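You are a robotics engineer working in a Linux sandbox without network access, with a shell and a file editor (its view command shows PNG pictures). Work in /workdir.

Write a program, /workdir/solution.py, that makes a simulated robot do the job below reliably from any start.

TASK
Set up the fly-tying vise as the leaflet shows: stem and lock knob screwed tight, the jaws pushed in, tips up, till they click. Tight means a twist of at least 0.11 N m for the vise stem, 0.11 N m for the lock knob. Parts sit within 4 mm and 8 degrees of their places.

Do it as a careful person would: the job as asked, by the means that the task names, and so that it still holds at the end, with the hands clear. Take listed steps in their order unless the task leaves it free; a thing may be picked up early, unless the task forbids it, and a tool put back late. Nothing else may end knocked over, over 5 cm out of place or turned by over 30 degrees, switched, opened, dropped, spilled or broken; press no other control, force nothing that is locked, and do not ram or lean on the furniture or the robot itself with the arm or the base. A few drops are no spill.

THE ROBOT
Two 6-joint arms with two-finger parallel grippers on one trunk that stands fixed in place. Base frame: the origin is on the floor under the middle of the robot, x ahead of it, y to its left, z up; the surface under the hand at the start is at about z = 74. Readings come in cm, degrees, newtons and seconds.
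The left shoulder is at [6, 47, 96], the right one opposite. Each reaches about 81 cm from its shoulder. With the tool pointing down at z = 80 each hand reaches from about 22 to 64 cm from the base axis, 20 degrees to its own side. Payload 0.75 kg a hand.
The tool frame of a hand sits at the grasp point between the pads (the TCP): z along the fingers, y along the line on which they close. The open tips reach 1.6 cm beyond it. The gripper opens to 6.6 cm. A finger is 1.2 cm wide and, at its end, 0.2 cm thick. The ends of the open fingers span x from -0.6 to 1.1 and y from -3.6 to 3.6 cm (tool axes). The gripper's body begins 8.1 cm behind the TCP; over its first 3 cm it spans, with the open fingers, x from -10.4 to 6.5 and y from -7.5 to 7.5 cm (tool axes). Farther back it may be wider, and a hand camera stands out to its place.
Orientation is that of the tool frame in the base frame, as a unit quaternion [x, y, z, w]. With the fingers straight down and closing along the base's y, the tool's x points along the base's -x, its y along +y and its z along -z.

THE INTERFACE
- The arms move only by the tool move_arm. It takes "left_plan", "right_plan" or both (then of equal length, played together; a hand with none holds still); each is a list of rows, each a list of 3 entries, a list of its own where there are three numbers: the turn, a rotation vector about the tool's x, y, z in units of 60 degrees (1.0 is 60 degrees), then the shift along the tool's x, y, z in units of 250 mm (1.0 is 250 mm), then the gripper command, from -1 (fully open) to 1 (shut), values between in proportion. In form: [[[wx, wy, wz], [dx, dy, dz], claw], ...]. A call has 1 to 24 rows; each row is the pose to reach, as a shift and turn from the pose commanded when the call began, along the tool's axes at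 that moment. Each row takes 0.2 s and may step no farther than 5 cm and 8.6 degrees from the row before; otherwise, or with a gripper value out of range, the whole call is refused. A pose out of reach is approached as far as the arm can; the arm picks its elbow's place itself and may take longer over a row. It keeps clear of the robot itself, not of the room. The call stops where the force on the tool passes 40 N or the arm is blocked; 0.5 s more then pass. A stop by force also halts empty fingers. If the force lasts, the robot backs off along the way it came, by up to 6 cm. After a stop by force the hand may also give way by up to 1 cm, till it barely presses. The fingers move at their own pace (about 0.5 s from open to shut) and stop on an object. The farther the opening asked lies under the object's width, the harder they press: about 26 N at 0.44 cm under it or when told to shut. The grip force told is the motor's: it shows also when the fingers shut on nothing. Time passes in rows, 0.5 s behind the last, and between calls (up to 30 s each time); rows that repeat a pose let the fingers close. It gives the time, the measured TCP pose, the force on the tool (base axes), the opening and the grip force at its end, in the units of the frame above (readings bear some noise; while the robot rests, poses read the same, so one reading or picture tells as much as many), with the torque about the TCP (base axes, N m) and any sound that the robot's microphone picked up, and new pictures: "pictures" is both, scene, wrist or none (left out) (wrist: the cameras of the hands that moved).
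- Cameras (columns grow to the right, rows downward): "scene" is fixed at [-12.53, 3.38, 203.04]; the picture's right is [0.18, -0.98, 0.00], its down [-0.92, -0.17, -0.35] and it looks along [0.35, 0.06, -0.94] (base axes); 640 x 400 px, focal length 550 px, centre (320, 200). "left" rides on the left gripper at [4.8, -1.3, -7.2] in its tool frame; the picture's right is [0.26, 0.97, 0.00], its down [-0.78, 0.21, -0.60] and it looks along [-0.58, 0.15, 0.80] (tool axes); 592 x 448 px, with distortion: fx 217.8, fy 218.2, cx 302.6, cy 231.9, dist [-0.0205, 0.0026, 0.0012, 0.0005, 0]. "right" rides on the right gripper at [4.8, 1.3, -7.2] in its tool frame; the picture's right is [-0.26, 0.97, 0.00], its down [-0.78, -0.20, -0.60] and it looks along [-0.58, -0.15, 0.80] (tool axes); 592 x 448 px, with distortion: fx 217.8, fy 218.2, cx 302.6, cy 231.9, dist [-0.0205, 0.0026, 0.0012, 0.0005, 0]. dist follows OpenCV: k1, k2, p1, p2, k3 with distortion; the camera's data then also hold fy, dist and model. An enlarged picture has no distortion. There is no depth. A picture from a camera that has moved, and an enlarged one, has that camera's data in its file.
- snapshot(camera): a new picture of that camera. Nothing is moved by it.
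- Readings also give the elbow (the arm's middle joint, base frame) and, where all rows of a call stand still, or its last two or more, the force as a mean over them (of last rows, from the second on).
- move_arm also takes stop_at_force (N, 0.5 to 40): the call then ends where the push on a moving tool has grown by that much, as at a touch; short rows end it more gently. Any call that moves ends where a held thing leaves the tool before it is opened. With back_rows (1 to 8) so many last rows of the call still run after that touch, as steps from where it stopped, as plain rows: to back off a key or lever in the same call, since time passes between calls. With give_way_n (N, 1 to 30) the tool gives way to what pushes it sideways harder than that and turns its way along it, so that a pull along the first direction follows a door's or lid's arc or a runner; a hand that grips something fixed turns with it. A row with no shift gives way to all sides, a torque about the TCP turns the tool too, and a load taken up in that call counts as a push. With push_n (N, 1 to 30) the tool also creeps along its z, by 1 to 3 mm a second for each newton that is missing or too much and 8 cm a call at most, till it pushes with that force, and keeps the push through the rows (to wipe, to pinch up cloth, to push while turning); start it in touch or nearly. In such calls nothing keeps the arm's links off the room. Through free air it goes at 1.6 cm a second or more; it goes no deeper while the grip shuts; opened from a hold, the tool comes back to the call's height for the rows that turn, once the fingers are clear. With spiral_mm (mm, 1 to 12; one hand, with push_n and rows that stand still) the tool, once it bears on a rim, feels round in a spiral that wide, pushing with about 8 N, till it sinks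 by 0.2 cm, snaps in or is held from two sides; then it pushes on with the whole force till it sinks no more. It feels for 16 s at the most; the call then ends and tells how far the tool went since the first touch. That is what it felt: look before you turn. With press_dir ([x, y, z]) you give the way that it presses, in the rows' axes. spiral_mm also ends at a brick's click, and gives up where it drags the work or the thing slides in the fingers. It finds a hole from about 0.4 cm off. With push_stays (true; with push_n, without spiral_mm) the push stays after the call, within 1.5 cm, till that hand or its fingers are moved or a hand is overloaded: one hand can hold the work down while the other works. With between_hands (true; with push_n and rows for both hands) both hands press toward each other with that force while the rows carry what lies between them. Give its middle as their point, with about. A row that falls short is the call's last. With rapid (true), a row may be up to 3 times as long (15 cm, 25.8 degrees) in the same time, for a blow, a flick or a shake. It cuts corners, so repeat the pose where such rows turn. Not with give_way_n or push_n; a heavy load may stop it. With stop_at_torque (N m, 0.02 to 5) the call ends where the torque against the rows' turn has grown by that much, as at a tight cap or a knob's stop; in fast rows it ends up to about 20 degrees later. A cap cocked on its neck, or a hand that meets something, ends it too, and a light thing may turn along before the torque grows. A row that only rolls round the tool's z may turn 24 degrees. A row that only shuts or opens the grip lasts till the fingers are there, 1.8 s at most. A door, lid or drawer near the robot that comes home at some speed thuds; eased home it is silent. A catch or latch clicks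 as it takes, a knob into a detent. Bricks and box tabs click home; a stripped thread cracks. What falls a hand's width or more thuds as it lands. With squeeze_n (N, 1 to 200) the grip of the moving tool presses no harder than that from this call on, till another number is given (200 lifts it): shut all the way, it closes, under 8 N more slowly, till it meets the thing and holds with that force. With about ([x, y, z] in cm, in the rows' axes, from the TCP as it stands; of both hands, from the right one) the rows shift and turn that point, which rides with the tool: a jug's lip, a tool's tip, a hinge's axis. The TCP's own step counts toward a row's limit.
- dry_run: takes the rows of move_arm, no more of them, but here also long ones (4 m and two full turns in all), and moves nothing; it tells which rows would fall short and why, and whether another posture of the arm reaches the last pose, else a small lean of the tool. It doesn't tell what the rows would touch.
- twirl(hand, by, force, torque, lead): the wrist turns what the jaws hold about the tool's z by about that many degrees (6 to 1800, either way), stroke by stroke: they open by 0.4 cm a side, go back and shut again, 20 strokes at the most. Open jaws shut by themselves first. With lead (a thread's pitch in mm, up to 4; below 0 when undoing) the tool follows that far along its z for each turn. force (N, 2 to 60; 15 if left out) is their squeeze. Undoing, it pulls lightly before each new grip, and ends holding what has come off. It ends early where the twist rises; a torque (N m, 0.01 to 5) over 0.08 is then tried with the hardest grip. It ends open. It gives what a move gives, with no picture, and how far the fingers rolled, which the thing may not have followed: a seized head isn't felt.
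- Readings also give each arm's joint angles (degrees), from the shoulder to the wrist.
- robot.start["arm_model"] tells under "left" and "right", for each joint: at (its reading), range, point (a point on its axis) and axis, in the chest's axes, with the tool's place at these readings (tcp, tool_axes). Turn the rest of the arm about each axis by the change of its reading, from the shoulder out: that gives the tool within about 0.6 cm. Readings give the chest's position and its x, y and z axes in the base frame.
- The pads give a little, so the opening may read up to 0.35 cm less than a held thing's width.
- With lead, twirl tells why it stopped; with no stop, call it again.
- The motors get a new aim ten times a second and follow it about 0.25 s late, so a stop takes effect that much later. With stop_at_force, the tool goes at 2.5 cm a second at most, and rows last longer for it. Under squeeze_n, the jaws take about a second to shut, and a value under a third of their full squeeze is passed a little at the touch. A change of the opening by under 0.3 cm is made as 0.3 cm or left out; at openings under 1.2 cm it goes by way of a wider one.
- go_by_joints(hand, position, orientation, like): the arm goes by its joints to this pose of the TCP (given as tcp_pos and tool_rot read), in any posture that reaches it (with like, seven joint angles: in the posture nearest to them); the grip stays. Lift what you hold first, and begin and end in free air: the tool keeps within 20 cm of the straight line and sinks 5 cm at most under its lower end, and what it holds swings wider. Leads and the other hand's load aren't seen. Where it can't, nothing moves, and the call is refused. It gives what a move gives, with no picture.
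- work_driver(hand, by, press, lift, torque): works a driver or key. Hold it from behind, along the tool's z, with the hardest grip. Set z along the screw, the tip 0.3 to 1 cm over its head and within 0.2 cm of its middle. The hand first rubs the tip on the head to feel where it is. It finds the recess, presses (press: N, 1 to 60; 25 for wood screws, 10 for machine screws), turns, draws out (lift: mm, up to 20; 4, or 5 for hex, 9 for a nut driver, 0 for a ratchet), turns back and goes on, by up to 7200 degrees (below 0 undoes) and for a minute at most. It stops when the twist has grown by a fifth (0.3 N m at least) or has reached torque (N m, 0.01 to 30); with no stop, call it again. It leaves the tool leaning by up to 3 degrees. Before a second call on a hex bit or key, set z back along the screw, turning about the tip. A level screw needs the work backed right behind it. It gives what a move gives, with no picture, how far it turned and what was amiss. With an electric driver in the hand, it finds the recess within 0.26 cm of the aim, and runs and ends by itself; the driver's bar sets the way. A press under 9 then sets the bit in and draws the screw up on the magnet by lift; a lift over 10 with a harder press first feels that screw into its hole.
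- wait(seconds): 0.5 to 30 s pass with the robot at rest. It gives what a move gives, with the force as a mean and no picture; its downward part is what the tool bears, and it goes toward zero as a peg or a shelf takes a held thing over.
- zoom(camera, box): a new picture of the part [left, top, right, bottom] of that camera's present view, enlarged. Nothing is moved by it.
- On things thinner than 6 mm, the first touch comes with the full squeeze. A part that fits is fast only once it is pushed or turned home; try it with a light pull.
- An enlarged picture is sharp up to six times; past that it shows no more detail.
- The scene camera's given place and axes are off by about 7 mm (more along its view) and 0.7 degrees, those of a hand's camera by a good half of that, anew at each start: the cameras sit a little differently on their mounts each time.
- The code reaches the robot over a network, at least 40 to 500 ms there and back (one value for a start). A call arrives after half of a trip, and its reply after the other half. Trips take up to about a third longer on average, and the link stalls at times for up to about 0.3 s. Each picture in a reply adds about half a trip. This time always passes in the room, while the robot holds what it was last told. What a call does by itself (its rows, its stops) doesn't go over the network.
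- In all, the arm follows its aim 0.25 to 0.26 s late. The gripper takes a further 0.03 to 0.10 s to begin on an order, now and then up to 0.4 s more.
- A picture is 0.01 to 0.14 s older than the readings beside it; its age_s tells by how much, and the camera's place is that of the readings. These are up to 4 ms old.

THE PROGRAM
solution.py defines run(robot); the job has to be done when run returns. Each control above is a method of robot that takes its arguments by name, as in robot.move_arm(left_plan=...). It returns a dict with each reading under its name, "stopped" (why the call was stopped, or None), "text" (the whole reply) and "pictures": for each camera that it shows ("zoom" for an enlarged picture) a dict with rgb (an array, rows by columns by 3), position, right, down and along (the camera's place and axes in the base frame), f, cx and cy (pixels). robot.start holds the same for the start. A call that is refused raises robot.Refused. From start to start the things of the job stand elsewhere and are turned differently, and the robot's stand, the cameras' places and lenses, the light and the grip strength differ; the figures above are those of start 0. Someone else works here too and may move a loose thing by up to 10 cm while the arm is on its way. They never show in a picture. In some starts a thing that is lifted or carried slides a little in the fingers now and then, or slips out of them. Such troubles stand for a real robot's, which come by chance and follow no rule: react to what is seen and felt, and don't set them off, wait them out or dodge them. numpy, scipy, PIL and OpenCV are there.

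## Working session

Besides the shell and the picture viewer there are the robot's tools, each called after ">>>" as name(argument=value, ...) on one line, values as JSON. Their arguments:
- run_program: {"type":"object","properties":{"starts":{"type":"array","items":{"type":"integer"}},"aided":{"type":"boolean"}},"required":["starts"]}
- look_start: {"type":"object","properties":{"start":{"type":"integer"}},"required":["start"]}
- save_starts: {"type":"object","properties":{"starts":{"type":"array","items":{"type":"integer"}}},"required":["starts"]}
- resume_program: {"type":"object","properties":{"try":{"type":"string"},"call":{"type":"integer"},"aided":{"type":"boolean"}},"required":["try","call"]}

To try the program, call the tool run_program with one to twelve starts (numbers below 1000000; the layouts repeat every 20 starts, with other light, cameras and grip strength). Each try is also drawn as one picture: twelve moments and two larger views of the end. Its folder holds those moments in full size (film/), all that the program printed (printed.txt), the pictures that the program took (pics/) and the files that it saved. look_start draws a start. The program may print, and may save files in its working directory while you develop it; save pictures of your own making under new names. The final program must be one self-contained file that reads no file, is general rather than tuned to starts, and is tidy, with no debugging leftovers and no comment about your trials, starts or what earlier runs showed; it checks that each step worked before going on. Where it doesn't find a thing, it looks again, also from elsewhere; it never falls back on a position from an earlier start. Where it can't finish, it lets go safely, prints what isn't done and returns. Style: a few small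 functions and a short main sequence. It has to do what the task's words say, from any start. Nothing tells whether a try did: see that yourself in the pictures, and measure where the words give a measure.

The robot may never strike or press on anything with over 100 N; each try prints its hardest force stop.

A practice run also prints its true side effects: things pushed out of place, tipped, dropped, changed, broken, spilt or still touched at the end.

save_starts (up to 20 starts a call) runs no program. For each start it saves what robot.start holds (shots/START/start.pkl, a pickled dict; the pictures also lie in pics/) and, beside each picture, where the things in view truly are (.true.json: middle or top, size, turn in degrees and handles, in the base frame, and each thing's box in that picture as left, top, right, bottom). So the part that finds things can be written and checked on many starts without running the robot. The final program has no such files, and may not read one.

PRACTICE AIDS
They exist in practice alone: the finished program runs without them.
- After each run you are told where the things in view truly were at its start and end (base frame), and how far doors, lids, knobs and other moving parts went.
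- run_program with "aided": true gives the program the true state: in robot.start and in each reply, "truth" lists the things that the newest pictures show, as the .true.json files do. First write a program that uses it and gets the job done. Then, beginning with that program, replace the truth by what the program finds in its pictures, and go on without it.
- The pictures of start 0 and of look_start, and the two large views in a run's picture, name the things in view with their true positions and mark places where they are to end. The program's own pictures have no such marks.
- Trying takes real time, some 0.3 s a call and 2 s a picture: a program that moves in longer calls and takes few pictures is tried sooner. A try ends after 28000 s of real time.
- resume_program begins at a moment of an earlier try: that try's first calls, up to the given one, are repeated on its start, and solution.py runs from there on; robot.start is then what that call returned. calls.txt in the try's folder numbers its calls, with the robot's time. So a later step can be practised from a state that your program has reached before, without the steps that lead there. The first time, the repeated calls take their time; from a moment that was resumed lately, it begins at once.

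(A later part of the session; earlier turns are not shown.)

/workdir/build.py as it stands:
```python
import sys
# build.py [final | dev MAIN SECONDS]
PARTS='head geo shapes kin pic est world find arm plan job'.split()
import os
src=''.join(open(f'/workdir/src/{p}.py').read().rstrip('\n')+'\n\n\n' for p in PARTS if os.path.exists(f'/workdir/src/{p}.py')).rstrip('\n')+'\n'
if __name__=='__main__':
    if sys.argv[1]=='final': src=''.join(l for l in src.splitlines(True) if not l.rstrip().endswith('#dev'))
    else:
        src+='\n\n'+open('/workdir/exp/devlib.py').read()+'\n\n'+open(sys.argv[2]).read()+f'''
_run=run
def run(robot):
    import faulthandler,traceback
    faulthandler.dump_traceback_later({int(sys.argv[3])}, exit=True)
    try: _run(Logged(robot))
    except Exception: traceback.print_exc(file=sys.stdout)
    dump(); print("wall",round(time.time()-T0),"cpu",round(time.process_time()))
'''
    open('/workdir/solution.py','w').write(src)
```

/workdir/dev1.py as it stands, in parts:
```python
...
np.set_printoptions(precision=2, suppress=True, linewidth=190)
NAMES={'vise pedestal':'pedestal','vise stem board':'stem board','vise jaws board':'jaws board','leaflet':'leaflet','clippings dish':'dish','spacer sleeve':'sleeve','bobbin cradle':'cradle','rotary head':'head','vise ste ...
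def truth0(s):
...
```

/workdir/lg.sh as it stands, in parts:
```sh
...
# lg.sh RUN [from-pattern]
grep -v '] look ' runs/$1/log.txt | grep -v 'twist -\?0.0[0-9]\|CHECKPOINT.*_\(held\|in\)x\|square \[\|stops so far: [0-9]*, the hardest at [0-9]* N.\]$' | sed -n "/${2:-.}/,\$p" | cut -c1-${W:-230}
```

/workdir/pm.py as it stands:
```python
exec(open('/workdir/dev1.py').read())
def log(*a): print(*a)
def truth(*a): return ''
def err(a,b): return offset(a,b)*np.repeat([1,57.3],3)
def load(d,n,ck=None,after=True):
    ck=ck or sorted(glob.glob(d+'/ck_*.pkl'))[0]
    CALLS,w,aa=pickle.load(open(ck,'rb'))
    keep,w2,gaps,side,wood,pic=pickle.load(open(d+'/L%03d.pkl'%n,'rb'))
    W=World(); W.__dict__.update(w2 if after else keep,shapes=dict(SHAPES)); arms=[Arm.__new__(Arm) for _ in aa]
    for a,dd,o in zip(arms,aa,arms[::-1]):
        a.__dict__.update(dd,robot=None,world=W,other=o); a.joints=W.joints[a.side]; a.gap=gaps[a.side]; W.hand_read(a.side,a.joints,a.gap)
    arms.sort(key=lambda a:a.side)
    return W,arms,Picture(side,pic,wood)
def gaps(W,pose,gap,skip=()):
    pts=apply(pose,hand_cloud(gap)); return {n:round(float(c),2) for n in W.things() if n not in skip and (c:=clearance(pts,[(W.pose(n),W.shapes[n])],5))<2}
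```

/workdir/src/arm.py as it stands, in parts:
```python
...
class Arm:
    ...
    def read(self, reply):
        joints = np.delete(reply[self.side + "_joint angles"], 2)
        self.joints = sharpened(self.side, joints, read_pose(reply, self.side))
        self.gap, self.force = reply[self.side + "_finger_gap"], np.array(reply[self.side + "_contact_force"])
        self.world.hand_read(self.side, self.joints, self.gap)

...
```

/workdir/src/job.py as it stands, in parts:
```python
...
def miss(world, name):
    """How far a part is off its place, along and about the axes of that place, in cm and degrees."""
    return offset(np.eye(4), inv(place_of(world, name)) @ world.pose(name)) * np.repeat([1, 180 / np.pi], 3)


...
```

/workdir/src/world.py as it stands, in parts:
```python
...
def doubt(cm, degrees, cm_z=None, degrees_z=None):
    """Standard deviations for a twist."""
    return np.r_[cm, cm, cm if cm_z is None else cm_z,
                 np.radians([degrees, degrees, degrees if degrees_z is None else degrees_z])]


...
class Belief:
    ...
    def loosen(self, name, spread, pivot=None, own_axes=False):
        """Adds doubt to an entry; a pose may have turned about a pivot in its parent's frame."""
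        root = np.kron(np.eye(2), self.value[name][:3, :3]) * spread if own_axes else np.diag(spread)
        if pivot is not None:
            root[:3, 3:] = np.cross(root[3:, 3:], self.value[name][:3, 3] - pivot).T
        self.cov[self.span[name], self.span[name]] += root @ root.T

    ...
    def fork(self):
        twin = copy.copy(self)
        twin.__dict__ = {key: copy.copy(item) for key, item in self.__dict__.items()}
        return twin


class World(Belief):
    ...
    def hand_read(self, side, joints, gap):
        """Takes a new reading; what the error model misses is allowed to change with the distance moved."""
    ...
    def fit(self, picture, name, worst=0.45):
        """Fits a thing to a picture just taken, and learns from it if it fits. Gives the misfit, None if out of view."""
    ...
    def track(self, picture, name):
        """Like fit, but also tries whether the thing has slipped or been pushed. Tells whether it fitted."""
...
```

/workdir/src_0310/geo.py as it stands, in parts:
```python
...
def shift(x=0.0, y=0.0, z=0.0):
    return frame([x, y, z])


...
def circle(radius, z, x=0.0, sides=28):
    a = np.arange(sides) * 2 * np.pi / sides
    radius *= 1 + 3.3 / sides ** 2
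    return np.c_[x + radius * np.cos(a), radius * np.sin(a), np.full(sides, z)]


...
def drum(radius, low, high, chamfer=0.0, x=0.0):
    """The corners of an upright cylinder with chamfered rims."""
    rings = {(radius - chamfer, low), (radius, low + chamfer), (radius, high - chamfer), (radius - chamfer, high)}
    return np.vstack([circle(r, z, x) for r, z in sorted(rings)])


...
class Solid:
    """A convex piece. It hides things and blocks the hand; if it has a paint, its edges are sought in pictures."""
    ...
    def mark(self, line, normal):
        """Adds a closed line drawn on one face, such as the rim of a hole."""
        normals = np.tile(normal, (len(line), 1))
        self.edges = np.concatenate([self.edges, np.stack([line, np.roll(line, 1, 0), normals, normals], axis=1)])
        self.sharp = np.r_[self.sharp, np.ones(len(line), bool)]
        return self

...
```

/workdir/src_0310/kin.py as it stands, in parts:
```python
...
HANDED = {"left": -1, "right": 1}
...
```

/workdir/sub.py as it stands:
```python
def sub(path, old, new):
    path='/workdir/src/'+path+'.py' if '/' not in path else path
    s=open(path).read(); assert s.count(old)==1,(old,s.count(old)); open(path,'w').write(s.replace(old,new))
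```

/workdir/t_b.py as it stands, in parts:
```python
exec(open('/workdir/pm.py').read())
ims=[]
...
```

View /workdir/s1.jpg

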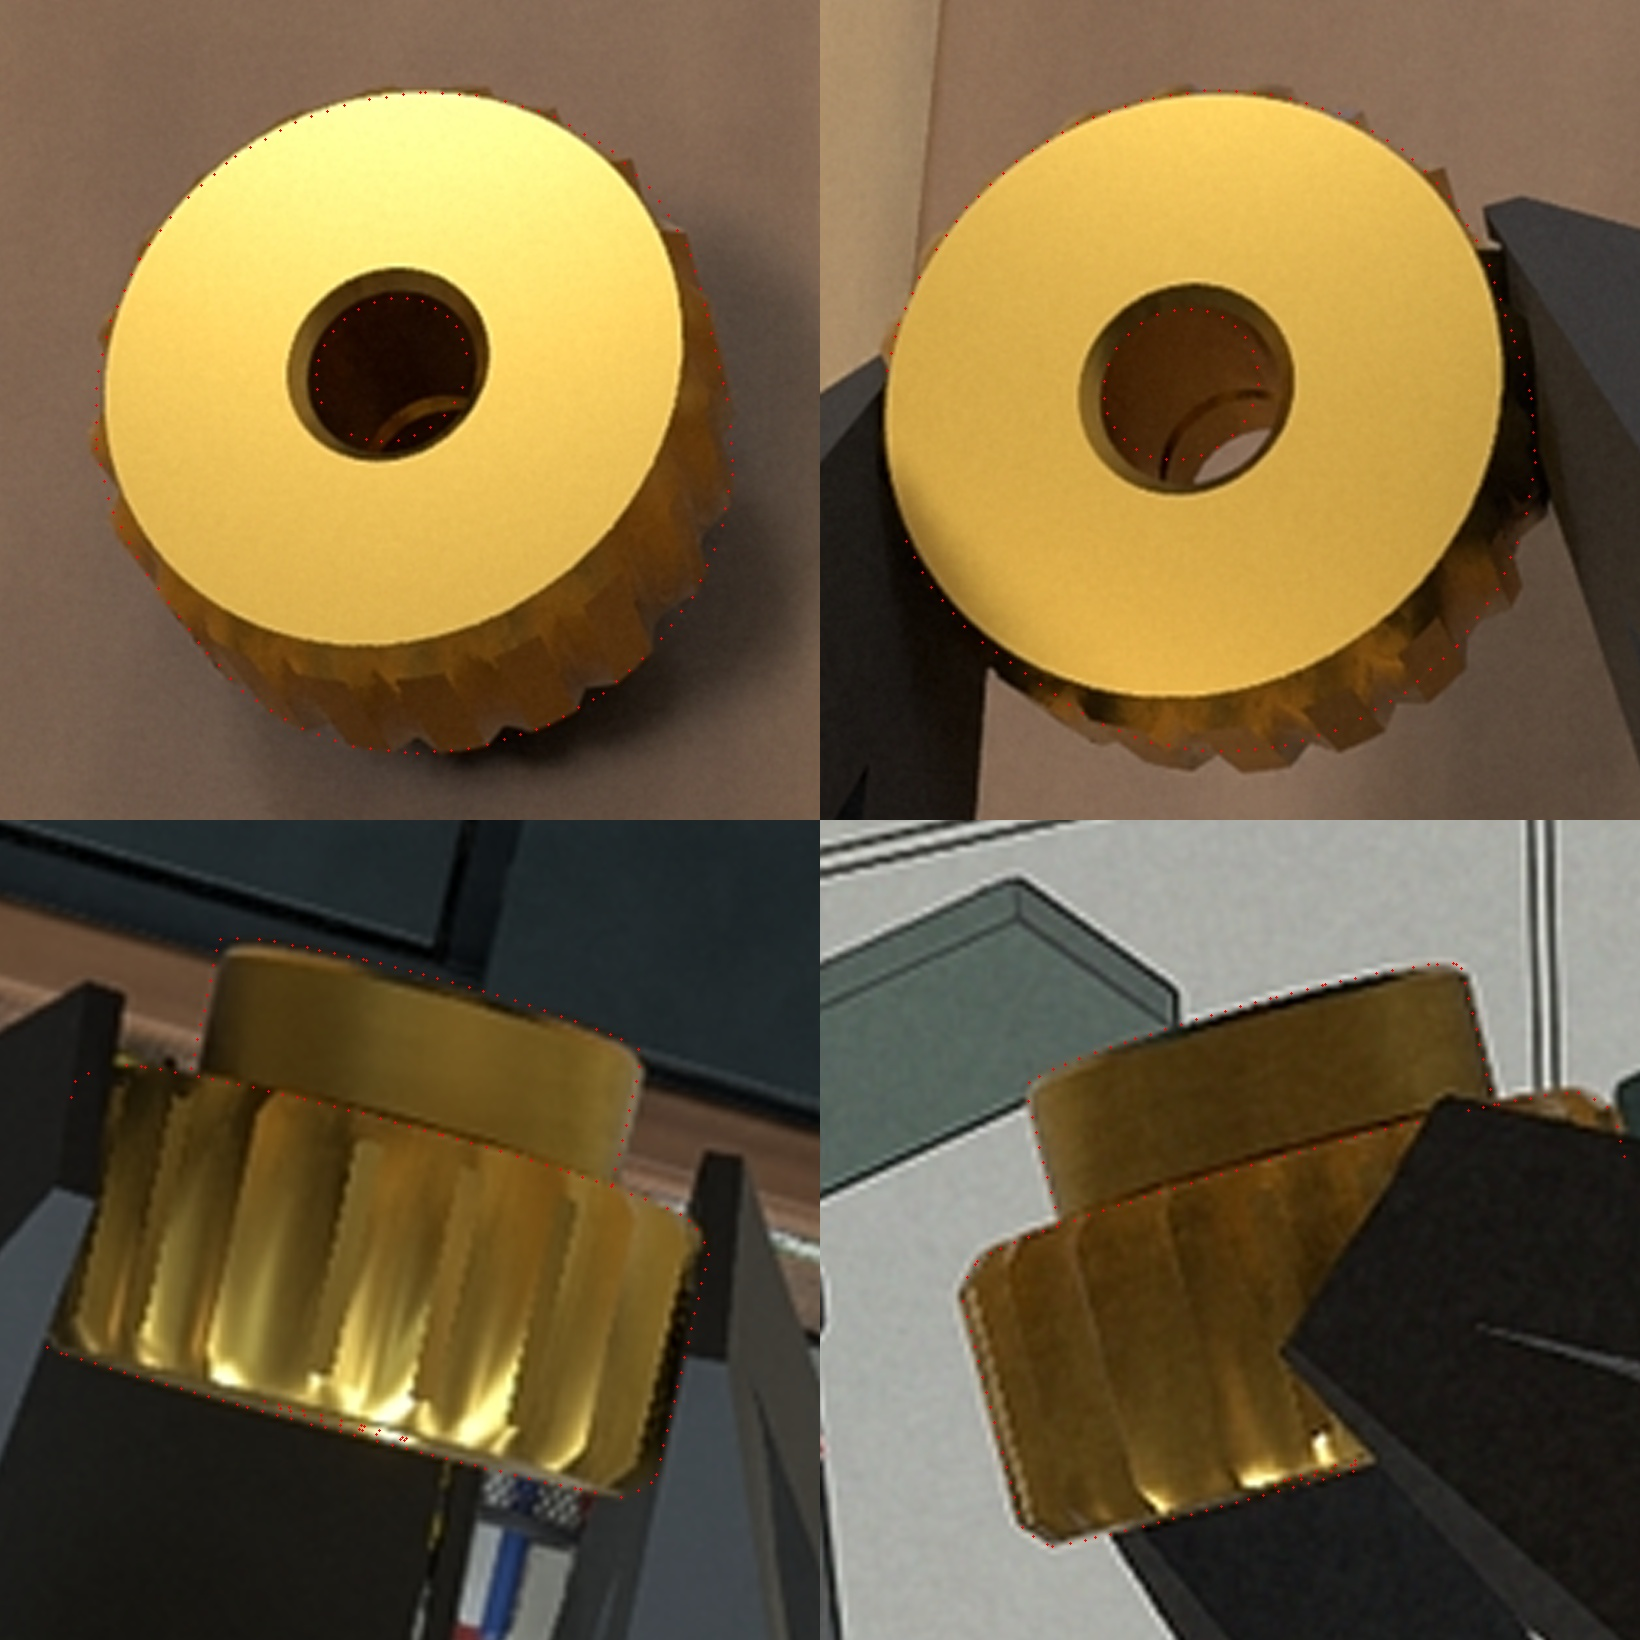

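```bash
cd /workdir && cp -r src src_0400 && cat dev1.py && python3 - <<'E'
from sub import sub
sub('shapes','''[Solid(drum(1.19, 0.52, 1.5, 0.08), "brass", False).mark(circle(0.29, 1.5), Z),
                 Solid(drum(0.79, 0, 0.52), "brass").mark(circle(0.29, 0), -Z)],''',
'''[Solid(drum(1.18, 0.52, 1.5, 0.09), "brass", False).mark(circle(1.09, 1.5), Z).mark(circle(0.38, 1.5), Z),
                 Solid(drum(0.79, 0, 0.56, 0.04), "brass").mark(circle(0.38, 0), -Z)],''')
sub('plan','"knob": (shift(z=17.35), -Z, 0.3)','"knob": (shift(z=2.75), -Z, 0.3)')
sub('plan','"head": "stem", "knob": "stem", "jaws": "head"}\nMATES','"head": "stem", "knob": "head", "jaws": "head"}\nMATES')
E
cat > t_knob.py <<'E'
exec(open('/workdir/pm.py').read())
import re
np.set_printoptions(precision=2, suppress=True, linewidth=200)
for d in sys.argv[1:]:
    L=open(d+'/log.txt').read().split('\n')
    pecks=[i for i,l in enumerate(L) if 'peck knob' in l]
    first=max(i for i,l in enumerate(L[:pecks[0]]) if 'grip knob' in l)
    print('==',d); W=None; k=0
    for l in L[first:pecks[-1]+1]:
        n=int(l[1:].split()[0])
        if ' look ' in l:
            W2,arms,p=load(d,n,after=False)
            if W is None: W=W2
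            for a in arms: W.hand_read(a.side,a.joints,a.gap)
            if k>=3 and p.side!=W.parent['knob']:
                for s in HANDED: W.loosen(s,doubt(0.08,0.1))
                W.loosen('knob',doubt(0.04,0.3)); W.loosen('pedestal',doubt(0.08,0,0,0.5))
            names=['knob']+['head']*(k>0)+['pedestal']*(k in(1,2))
            m=[W.fork().fit(p,'knob')]; r=[W.track(p,x) for x in names]; k+=1
            if k>1: print(n,p.side,'%.2f'%(m[0] or 9),r,miss(W,'knob')[:5],'head',err(np.eye(4),W.value['head']))
        elif 'peck' in l: print('   OLD',l[l.index('peck'):l.index('trim')],l[l.rindex('knob'):])
E
export OMP_NUM_THREADS=1 OPENBLAS_NUM_THREADS=1; timeout 280 python3 t_knob.py runs/037_start{13,9,7,18} > /tmp/a.txt 2>&1 & timeout 280 python3 t_knob.py runs/034_start{0,4} runs/033_start{11,15} > /tmp/b.txt 2>&1; wait; cat /tmp/a.txt /tmp/b.txt
```

```text
import build,json,glob,pickle,time,sys,os
exec(build.src)
from PIL import Image
np.set_printoptions(precision=2, suppress=True, linewidth=190)
NAMES={'vise pedestal':'pedestal','vise stem board':'stem board','vise jaws board':'jaws board','leaflet':'leaflet','clippings dish':'dish','spacer sleeve':'sleeve','bobbin cradle':'cradle','rotary head':'head','vise stem':'stem','lock knob':'knob','vise jaws':'jaws'}
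def truth0(s):
    T={}
    for c in ('scene','left','right'):
        for t in json.load(open(f'/workdir/shots/{s%20}/pics/000_{c}.true.json'))['things']: T[NAMES.get(t['name'])]=t
    return T
def init_pose(n,t):
    c=shift(*t['centre']); y=turn(Z,t['yaw'])
    if n=='pedestal': return c@y@turn(Z,180)@shift(-4,0,-1.4)
    if n=='dish': return c@y@turn(Z,180)@shift(-3.75,0,-1)
    if n=='sleeve': return c@y@turn(Y,t['tilt'])@shift(z=-3.25)
    if n=='cradle': return c@y@turn(Y,-t['tilt'])@turn(Z,180)@shift(-6,0,-2.4)
    if n=='head': return c@y@turn(Z,16)@shift(0.35,1.35,-1.1)
    if n=='stem': return c@y@shift(z=-8.8)
    if n=='knob': return c@y@turn(X,t['tilt'])@shift(z=-0.75)
    if n=='jaws': return c@y@turn(Z,9)@shift(-4.6,0,-0.6)
    if n=='leaflet': return c@y@turn(Z,90)@shift(-9.65,0,-13.3)
    return shift(*t['centre'][:2],74)@y
def middle(name,pose):
    p=np.vstack([s.points for s in SHAPES[name]]); return apply(pose,(p.min(0)+p.max(0))/2)
def draw(W,pic,k=2):
    im=cv2.resize(pic.rgb,None,fx=k,fy=k,interpolation=cv2.INTER_CUBIC)
    for n in W.things():
        if any(s.paint for s in W.shapes[n]):
            for u in W.outline(pic,n).pixels: cv2.circle(im,tuple(int(x) for x in np.round((u+0.5)*k-0.5)),1,(255,0,0),-1)
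    return im
def labels(W,pic,step=3):
    """paint of the nearest solid for a grid of pixels"""
    u=np.stack(np.meshgrid(np.arange(0,592,step),np.arange(0,448,step)),-1); sh=u.shape[:2]; R=pic.rays(u.reshape(-1,2)); best=np.full(len(R),1e9); lab=np.full(len(R),'',object)
    for n,(pose,solids) in W.scenery(pic.side).items():
        b=inv(pose); e=b[:3,3]; r=R@b[:3,:3].T
        for s in solids:
            sl=r@s.planes[:,:3].T+1e-12; m=-(s.planes[:,:3]@e+s.planes[:,3])/sl
            a=np.where(sl<0,m,0).max(1); z=np.where(sl>0,m,1e8).min(1); hit=(a<z)&(a<best)&(a>0); best[hit]=a[hit]; lab[hit]=f'{n if n not in HANDED else "hand"}:{s.paint}'
    return u,lab.reshape(sh)
== runs/037_start13
253 left 0.18 [True, True, True] [-0.18 -0.29  3.92 -0.58  1.18] head [-0.04  0.01 16.35  0.05  1.12  2.75]
254 right 0.27 [True, True, True] [-0.2  -0.15  3.92 -0.48  1.48] head [-0.03  0.   16.35  0.12  1.13  2.7 ]
256 left 0.23 [True, True] [-0.1  -0.05  1.16  0.09  0.6 ] head [-0.03  0.   16.34  0.13  1.1   2.71]
257 right 0.35 [True, True] [-0.07 -0.09  1.16  0.    0.64] head [-0.03  0.   16.34  0.13  1.07  2.7 ]
259 left 0.21 [True, True] [ 0.29 -0.22  0.32 -0.55  0.31] head [-0.03  0.   16.34  0.16  1.08  2.7 ]
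260 right 0.31 [True, True] [ 0.3  -0.22  0.43 -0.28  0.15] head [-0.03  0.   16.27 -0.01  0.98  2.59]
   OLD peck knob [ 0.24 -0.01  0.07 -0.68  0.44  0.17] sunk 0.23  knob [ 0.38  0.17 20.2 ] yaw -26 tilt 0
== runs/037_start9
300 right 0.09 [True, True, False] [-0.36 -0.07  2.99 -7.08 -1.37] head [ 0.13  0.06 16.3   0.8   2.01 -0.97]
301 left 0.21 [True, True, True] [-0.3  -0.02  2.97 -7.58 -0.96] head [ 0.12  0.07 16.3   0.8   2.11 -0.96]
303 right 0.13 [True, True] [-0.03  0.11  1.35  0.98  1.41] head [ 0.12  0.07 16.3   0.7   2.03 -0.95]
304 left 0.34 [True, True] [0.07 0.15 1.35 0.98 1.38] head [ 0.12  0.07 16.3   0.7   2.01 -0.95]
307 right 0.10 [True, True] [ 0.25  0.24  0.29 -6.64  1.45] head [ 0.12  0.07 16.29  0.69  2.   -0.95]
308 left 0.30 [True, True] [ 0.2   0.22  0.3  -6.82  1.31] head [ 0.12  0.07 16.29  0.67  1.95 -0.95]
   OLD peck knob [ 0.06  0.21 -0.   -0.53  0.27 -0.16] sunk 0.30  knob [ 0.4  -0.24 20.1 ] yaw 14 tilt 8
== runs/037_start7
265 left 0.06 [True, True, False] [-0.2  -0.51  2.95  0.68 -0.74] head [ 0.02  0.   16.24  1.15  1.6   2.5 ]
266 right 0.25 [True, True, False] [-0.07 -0.19  3.    0.59  0.44] head [ 0.02  0.   16.21  0.69  1.36  2.65]
268 left -0.02 [True, True] [-0.11 -0.06  1.08  1.08 -0.11] head [ 0.02 -0.   16.21  0.47  1.53  2.66]
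269 right 0.26 [True, True] [-0.11 -0.06  1.06  1.35 -0.31] head [ 0.02 -0.   16.22  0.56  1.59  2.62]
271 left 0.03 [True, True] [ 0.    0.01 -0.06  1.4  -0.55] head [ 0.02 -0.   16.31  0.42  1.1   2.61]
272 right 0.33 [True, True] [ 0.   -0.04  0.05  0.91 -0.43] head [ 0.03 -0.   16.2   0.44  0.86  2.72]
   OLD peck knob [-0.09  0.02 -0.   -0.2  -0.03  0.2 ] sunk 0.30  knob [-0.06 -0.01 19.9 ] yaw -135 tilt 0
== runs/037_start18
266 left 0.49 [True, True, True] [-0.28  0.08  2.87  5.06  4.34] head [-0.02  0.07 16.24  0.68  0.44  6.58]
267 right 0.44 [True, True, True] [-0.12 -0.12  3.02 -0.87 -0.93] head [-0.02  0.05 16.23  0.35  0.44  6.3 ]
269 left 0.17 [True, True] [ 0.24  0.04  1.42 -5.28 -4.25] head [-0.01  0.05 16.23  0.29  0.29  6.28]
270 right 0.12 [True, True] [ 0.36 -0.02  1.44 -5.28 -3.68] head [-0.01  0.05 16.22  0.05  0.13  6.37]
273 left 0.16 [True, True] [-0.03 -0.01  0.07 -0.1  -0.32] head [-0.01  0.05 16.26  0.04  0.06  6.32]
274 right 0.15 [True, True] [ 0.03 -0.04  0.05 -0.14 -0.23] head [-0.01  0.05 16.26  0.03  0.03  6.33]
   OLD peck knob [ 0.03  0.   -0.01 -0.09  0.06  0.13] sunk 0.31  knob [-0.   -0.01 19.9 ] yaw -77 tilt 0
== runs/034_start0
279 right 0.41 [True, True, False] [-0.55  0.53  3.61  1.75  1.78] head [-0.    0.   16.35  1.07  0.81 -4.07]
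280 left 0.30 [True, True, True] [-0.12  0.33  3.6   2.94  2.01] head [ 0.    0.01 16.35  0.95  0.69 -4.21]
282 right 0.36 [True, True] [-0.14  0.09  1.22  3.57  2.69] head [ 0.01  0.01 16.35  0.95  0.66 -4.22]
283 left 0.31 [True, True] [0.02 0.11 1.31 4.28 2.86] head [ 0.01  0.01 16.29  0.7   0.33 -4.1 ]
285 right 0.35 [True, True] [ 0.03  0.01  0.04 -0.67 -0.58] head [ 0.01  0.01 16.38  0.73  0.5  -4.07]
286 left 0.29 [True, True] [ 0.02  0.02  0.05 -0.62 -0.45] head [ 0.01  0.01 16.37  0.72  0.44 -3.98]
   OLD peck knob [-0.07 -0.05 -0.   -0.23 -0.28  0.01] sunk 0.30  knob [-0.04 -0.04 19.9 ] yaw -163 tilt 0
== runs/034_start4
304 left 0.28 [True, True, False] [-0.67  0.15  3.59  6.58  3.3 ] head [ 0.03  0.1  16.26  0.46 -0.13 -3.45]
305 right 0.28 [True, True, True] [-0.43  0.25  3.68  5.59  4.07] head [ 0.04  0.12 16.11  1.23 -0.5  -4.62]
307 left 0.06 [True, True] [-0.12 -0.06  1.35  2.58  0.32] head [ 0.03  0.12 16.29  0.94 -0.4  -4.38]
308 right 0.23 [True, True] [ 0.14 -0.06  4.84 -0.28  1.68] head [ 0.03  0.13 13.76  2.41 -0.89 -3.7 ]
310 left 0.29 [True, False] [ 0.18  0.12  3.33 -0.85  1.01] head [ 0.02  0.13 13.15  2.33 -1.03 -3.71]
311 right 0.27 [True, True] [ 0.34 -0.01  3.3  -2.4   1.46] head [ 0.01  0.15 13.27  3.47 -1.33 -3.72]
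   OLD peck knob [-0.05  0.13 -0.28 -0.89  0.41  0.31] sunk 0.58  knob [-0.  -0.  19.9] yaw 83 tilt 0
== runs/033_start11
287 left 0.09 [True, True, False] [ 0.04 -0.13  2.73 -1.72 -0.72] head [ 0.05 -0.07 16.21 -0.5   1.16 -1.73]
288 right 0.84 [True, True, False] [ 0.07 -0.22  2.56 -0.74 -0.51] head [ 0.02 -0.06 16.03 -0.17  0.9  -2.18]
290 left 0.21 [True, True] [-0.05 -0.09  1.55 -2.58  0.78] head [ 0.03 -0.06 16.05 -0.08  0.92 -2.16]
291 right 0.28 [True, True] [ 0.14 -0.13  1.53 -1.38 -0.01] head [ 0.03 -0.06 16.07 -0.14  1.03 -2.13]
293 left 0.25 [True, True] [ 0.07  0.02  0.03 -0.8  -0.13] head [ 0.03 -0.06 16.08 -0.14  0.98 -2.14]
294 right 0.24 [True, True] [-0.02  0.04  0.05 -0.39 -0.03] head [ 0.03 -0.06 16.08 -0.19  0.82 -2.17]
   OLD peck knob [-0.07  0.06  0.09  1.21 -0.36  0.09] sunk 0.21  knob [ 0.09  0.01 19.9 ] yaw 133 tilt 0
== runs/033_start15
292 left 0.21 [True, True, False] [-0.01 -0.25  2.76  1.12  1.07] head [ 0.05  0.05 16.35  0.35  1.44 -0.59]
293 right 0.28 [True, True, False] [ 0.03 -0.22  2.79  1.05  1.31] head [ 0.05  0.05 16.35  0.28  1.36 -0.62]
295 left 0.22 [True, True] [-0.    0.18  1.02  1.31 -0.51] head [ 0.05  0.05 16.35  0.22  1.28 -0.6 ]
296 right 0.19 [True, True] [-0.07  0.11  1.02  1.21 -0.42] head [ 0.05  0.05 16.35  0.2   1.27 -0.6 ]
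298 left 0.20 [True, True] [-0.09 -0.2   0.34  0.56 -2.09] head [ 0.05  0.05 16.35  0.19  1.25 -0.6 ]
299 right 0.26 [True, True] [-0.11 -0.22  0.34  0.58 -2.04] head [ 0.05  0.05 16.35  0.17  1.24 -0.59]
   OLD peck knob [-0.14 -0.14  0.31 -0.17 -0.8  -0.2 ] sunk -0.01  knob [-0.17 -0.05 20.2 ] yaw 43 tilt 2
301 left 0.19 [True, True] [-0.1  -0.2   0.33  1.2  -2.5 ] head [ 0.05  0.05 16.35  0.17  1.24 -0.59]
302 right 0.30 [True, True] [-0.12 -0.21  0.33  1.19 -2.46] head [ 0.05  0.05 16.35  0.16  1.24 -0.59]
   OLD peck knob [-0.2  -0.09  0.27  0.38 -0.92  0.5 ] sunk 0.03  knob [-0.17 -0.05 20.1 ] yaw 43 tilt 2
304 left 0.16 [True, True] [-0.02 -0.08  0.59  1.34 -1.57] head [ 0.05  0.05 16.35  0.16  1.24 -0.59]
305 right 0.28 [True, True] [-0.01 -0.06  0.6   1.32 -1.44] head [ 0.05  0.05 16.35  0.16  1.23 -0.59]
308 left 0.16 [True, True] [ 0.01  0.04  0.01  0.98 -0.03] head [ 0.05  0.05 16.4   0.13  0.98 -0.69]
309 right 0.35 [True, True] [-0.03 -0.    0.05  0.92  0.17] head [ 0.05  0.05 16.35  0.11  0.81 -0.56]
   OLD peck knob [-0.11  0.1  -0.01 -0.06  0.45 -0.47] sunk 0.31  knob [ 0.    0.05 19.9 ] yaw 43 tilt 0
```

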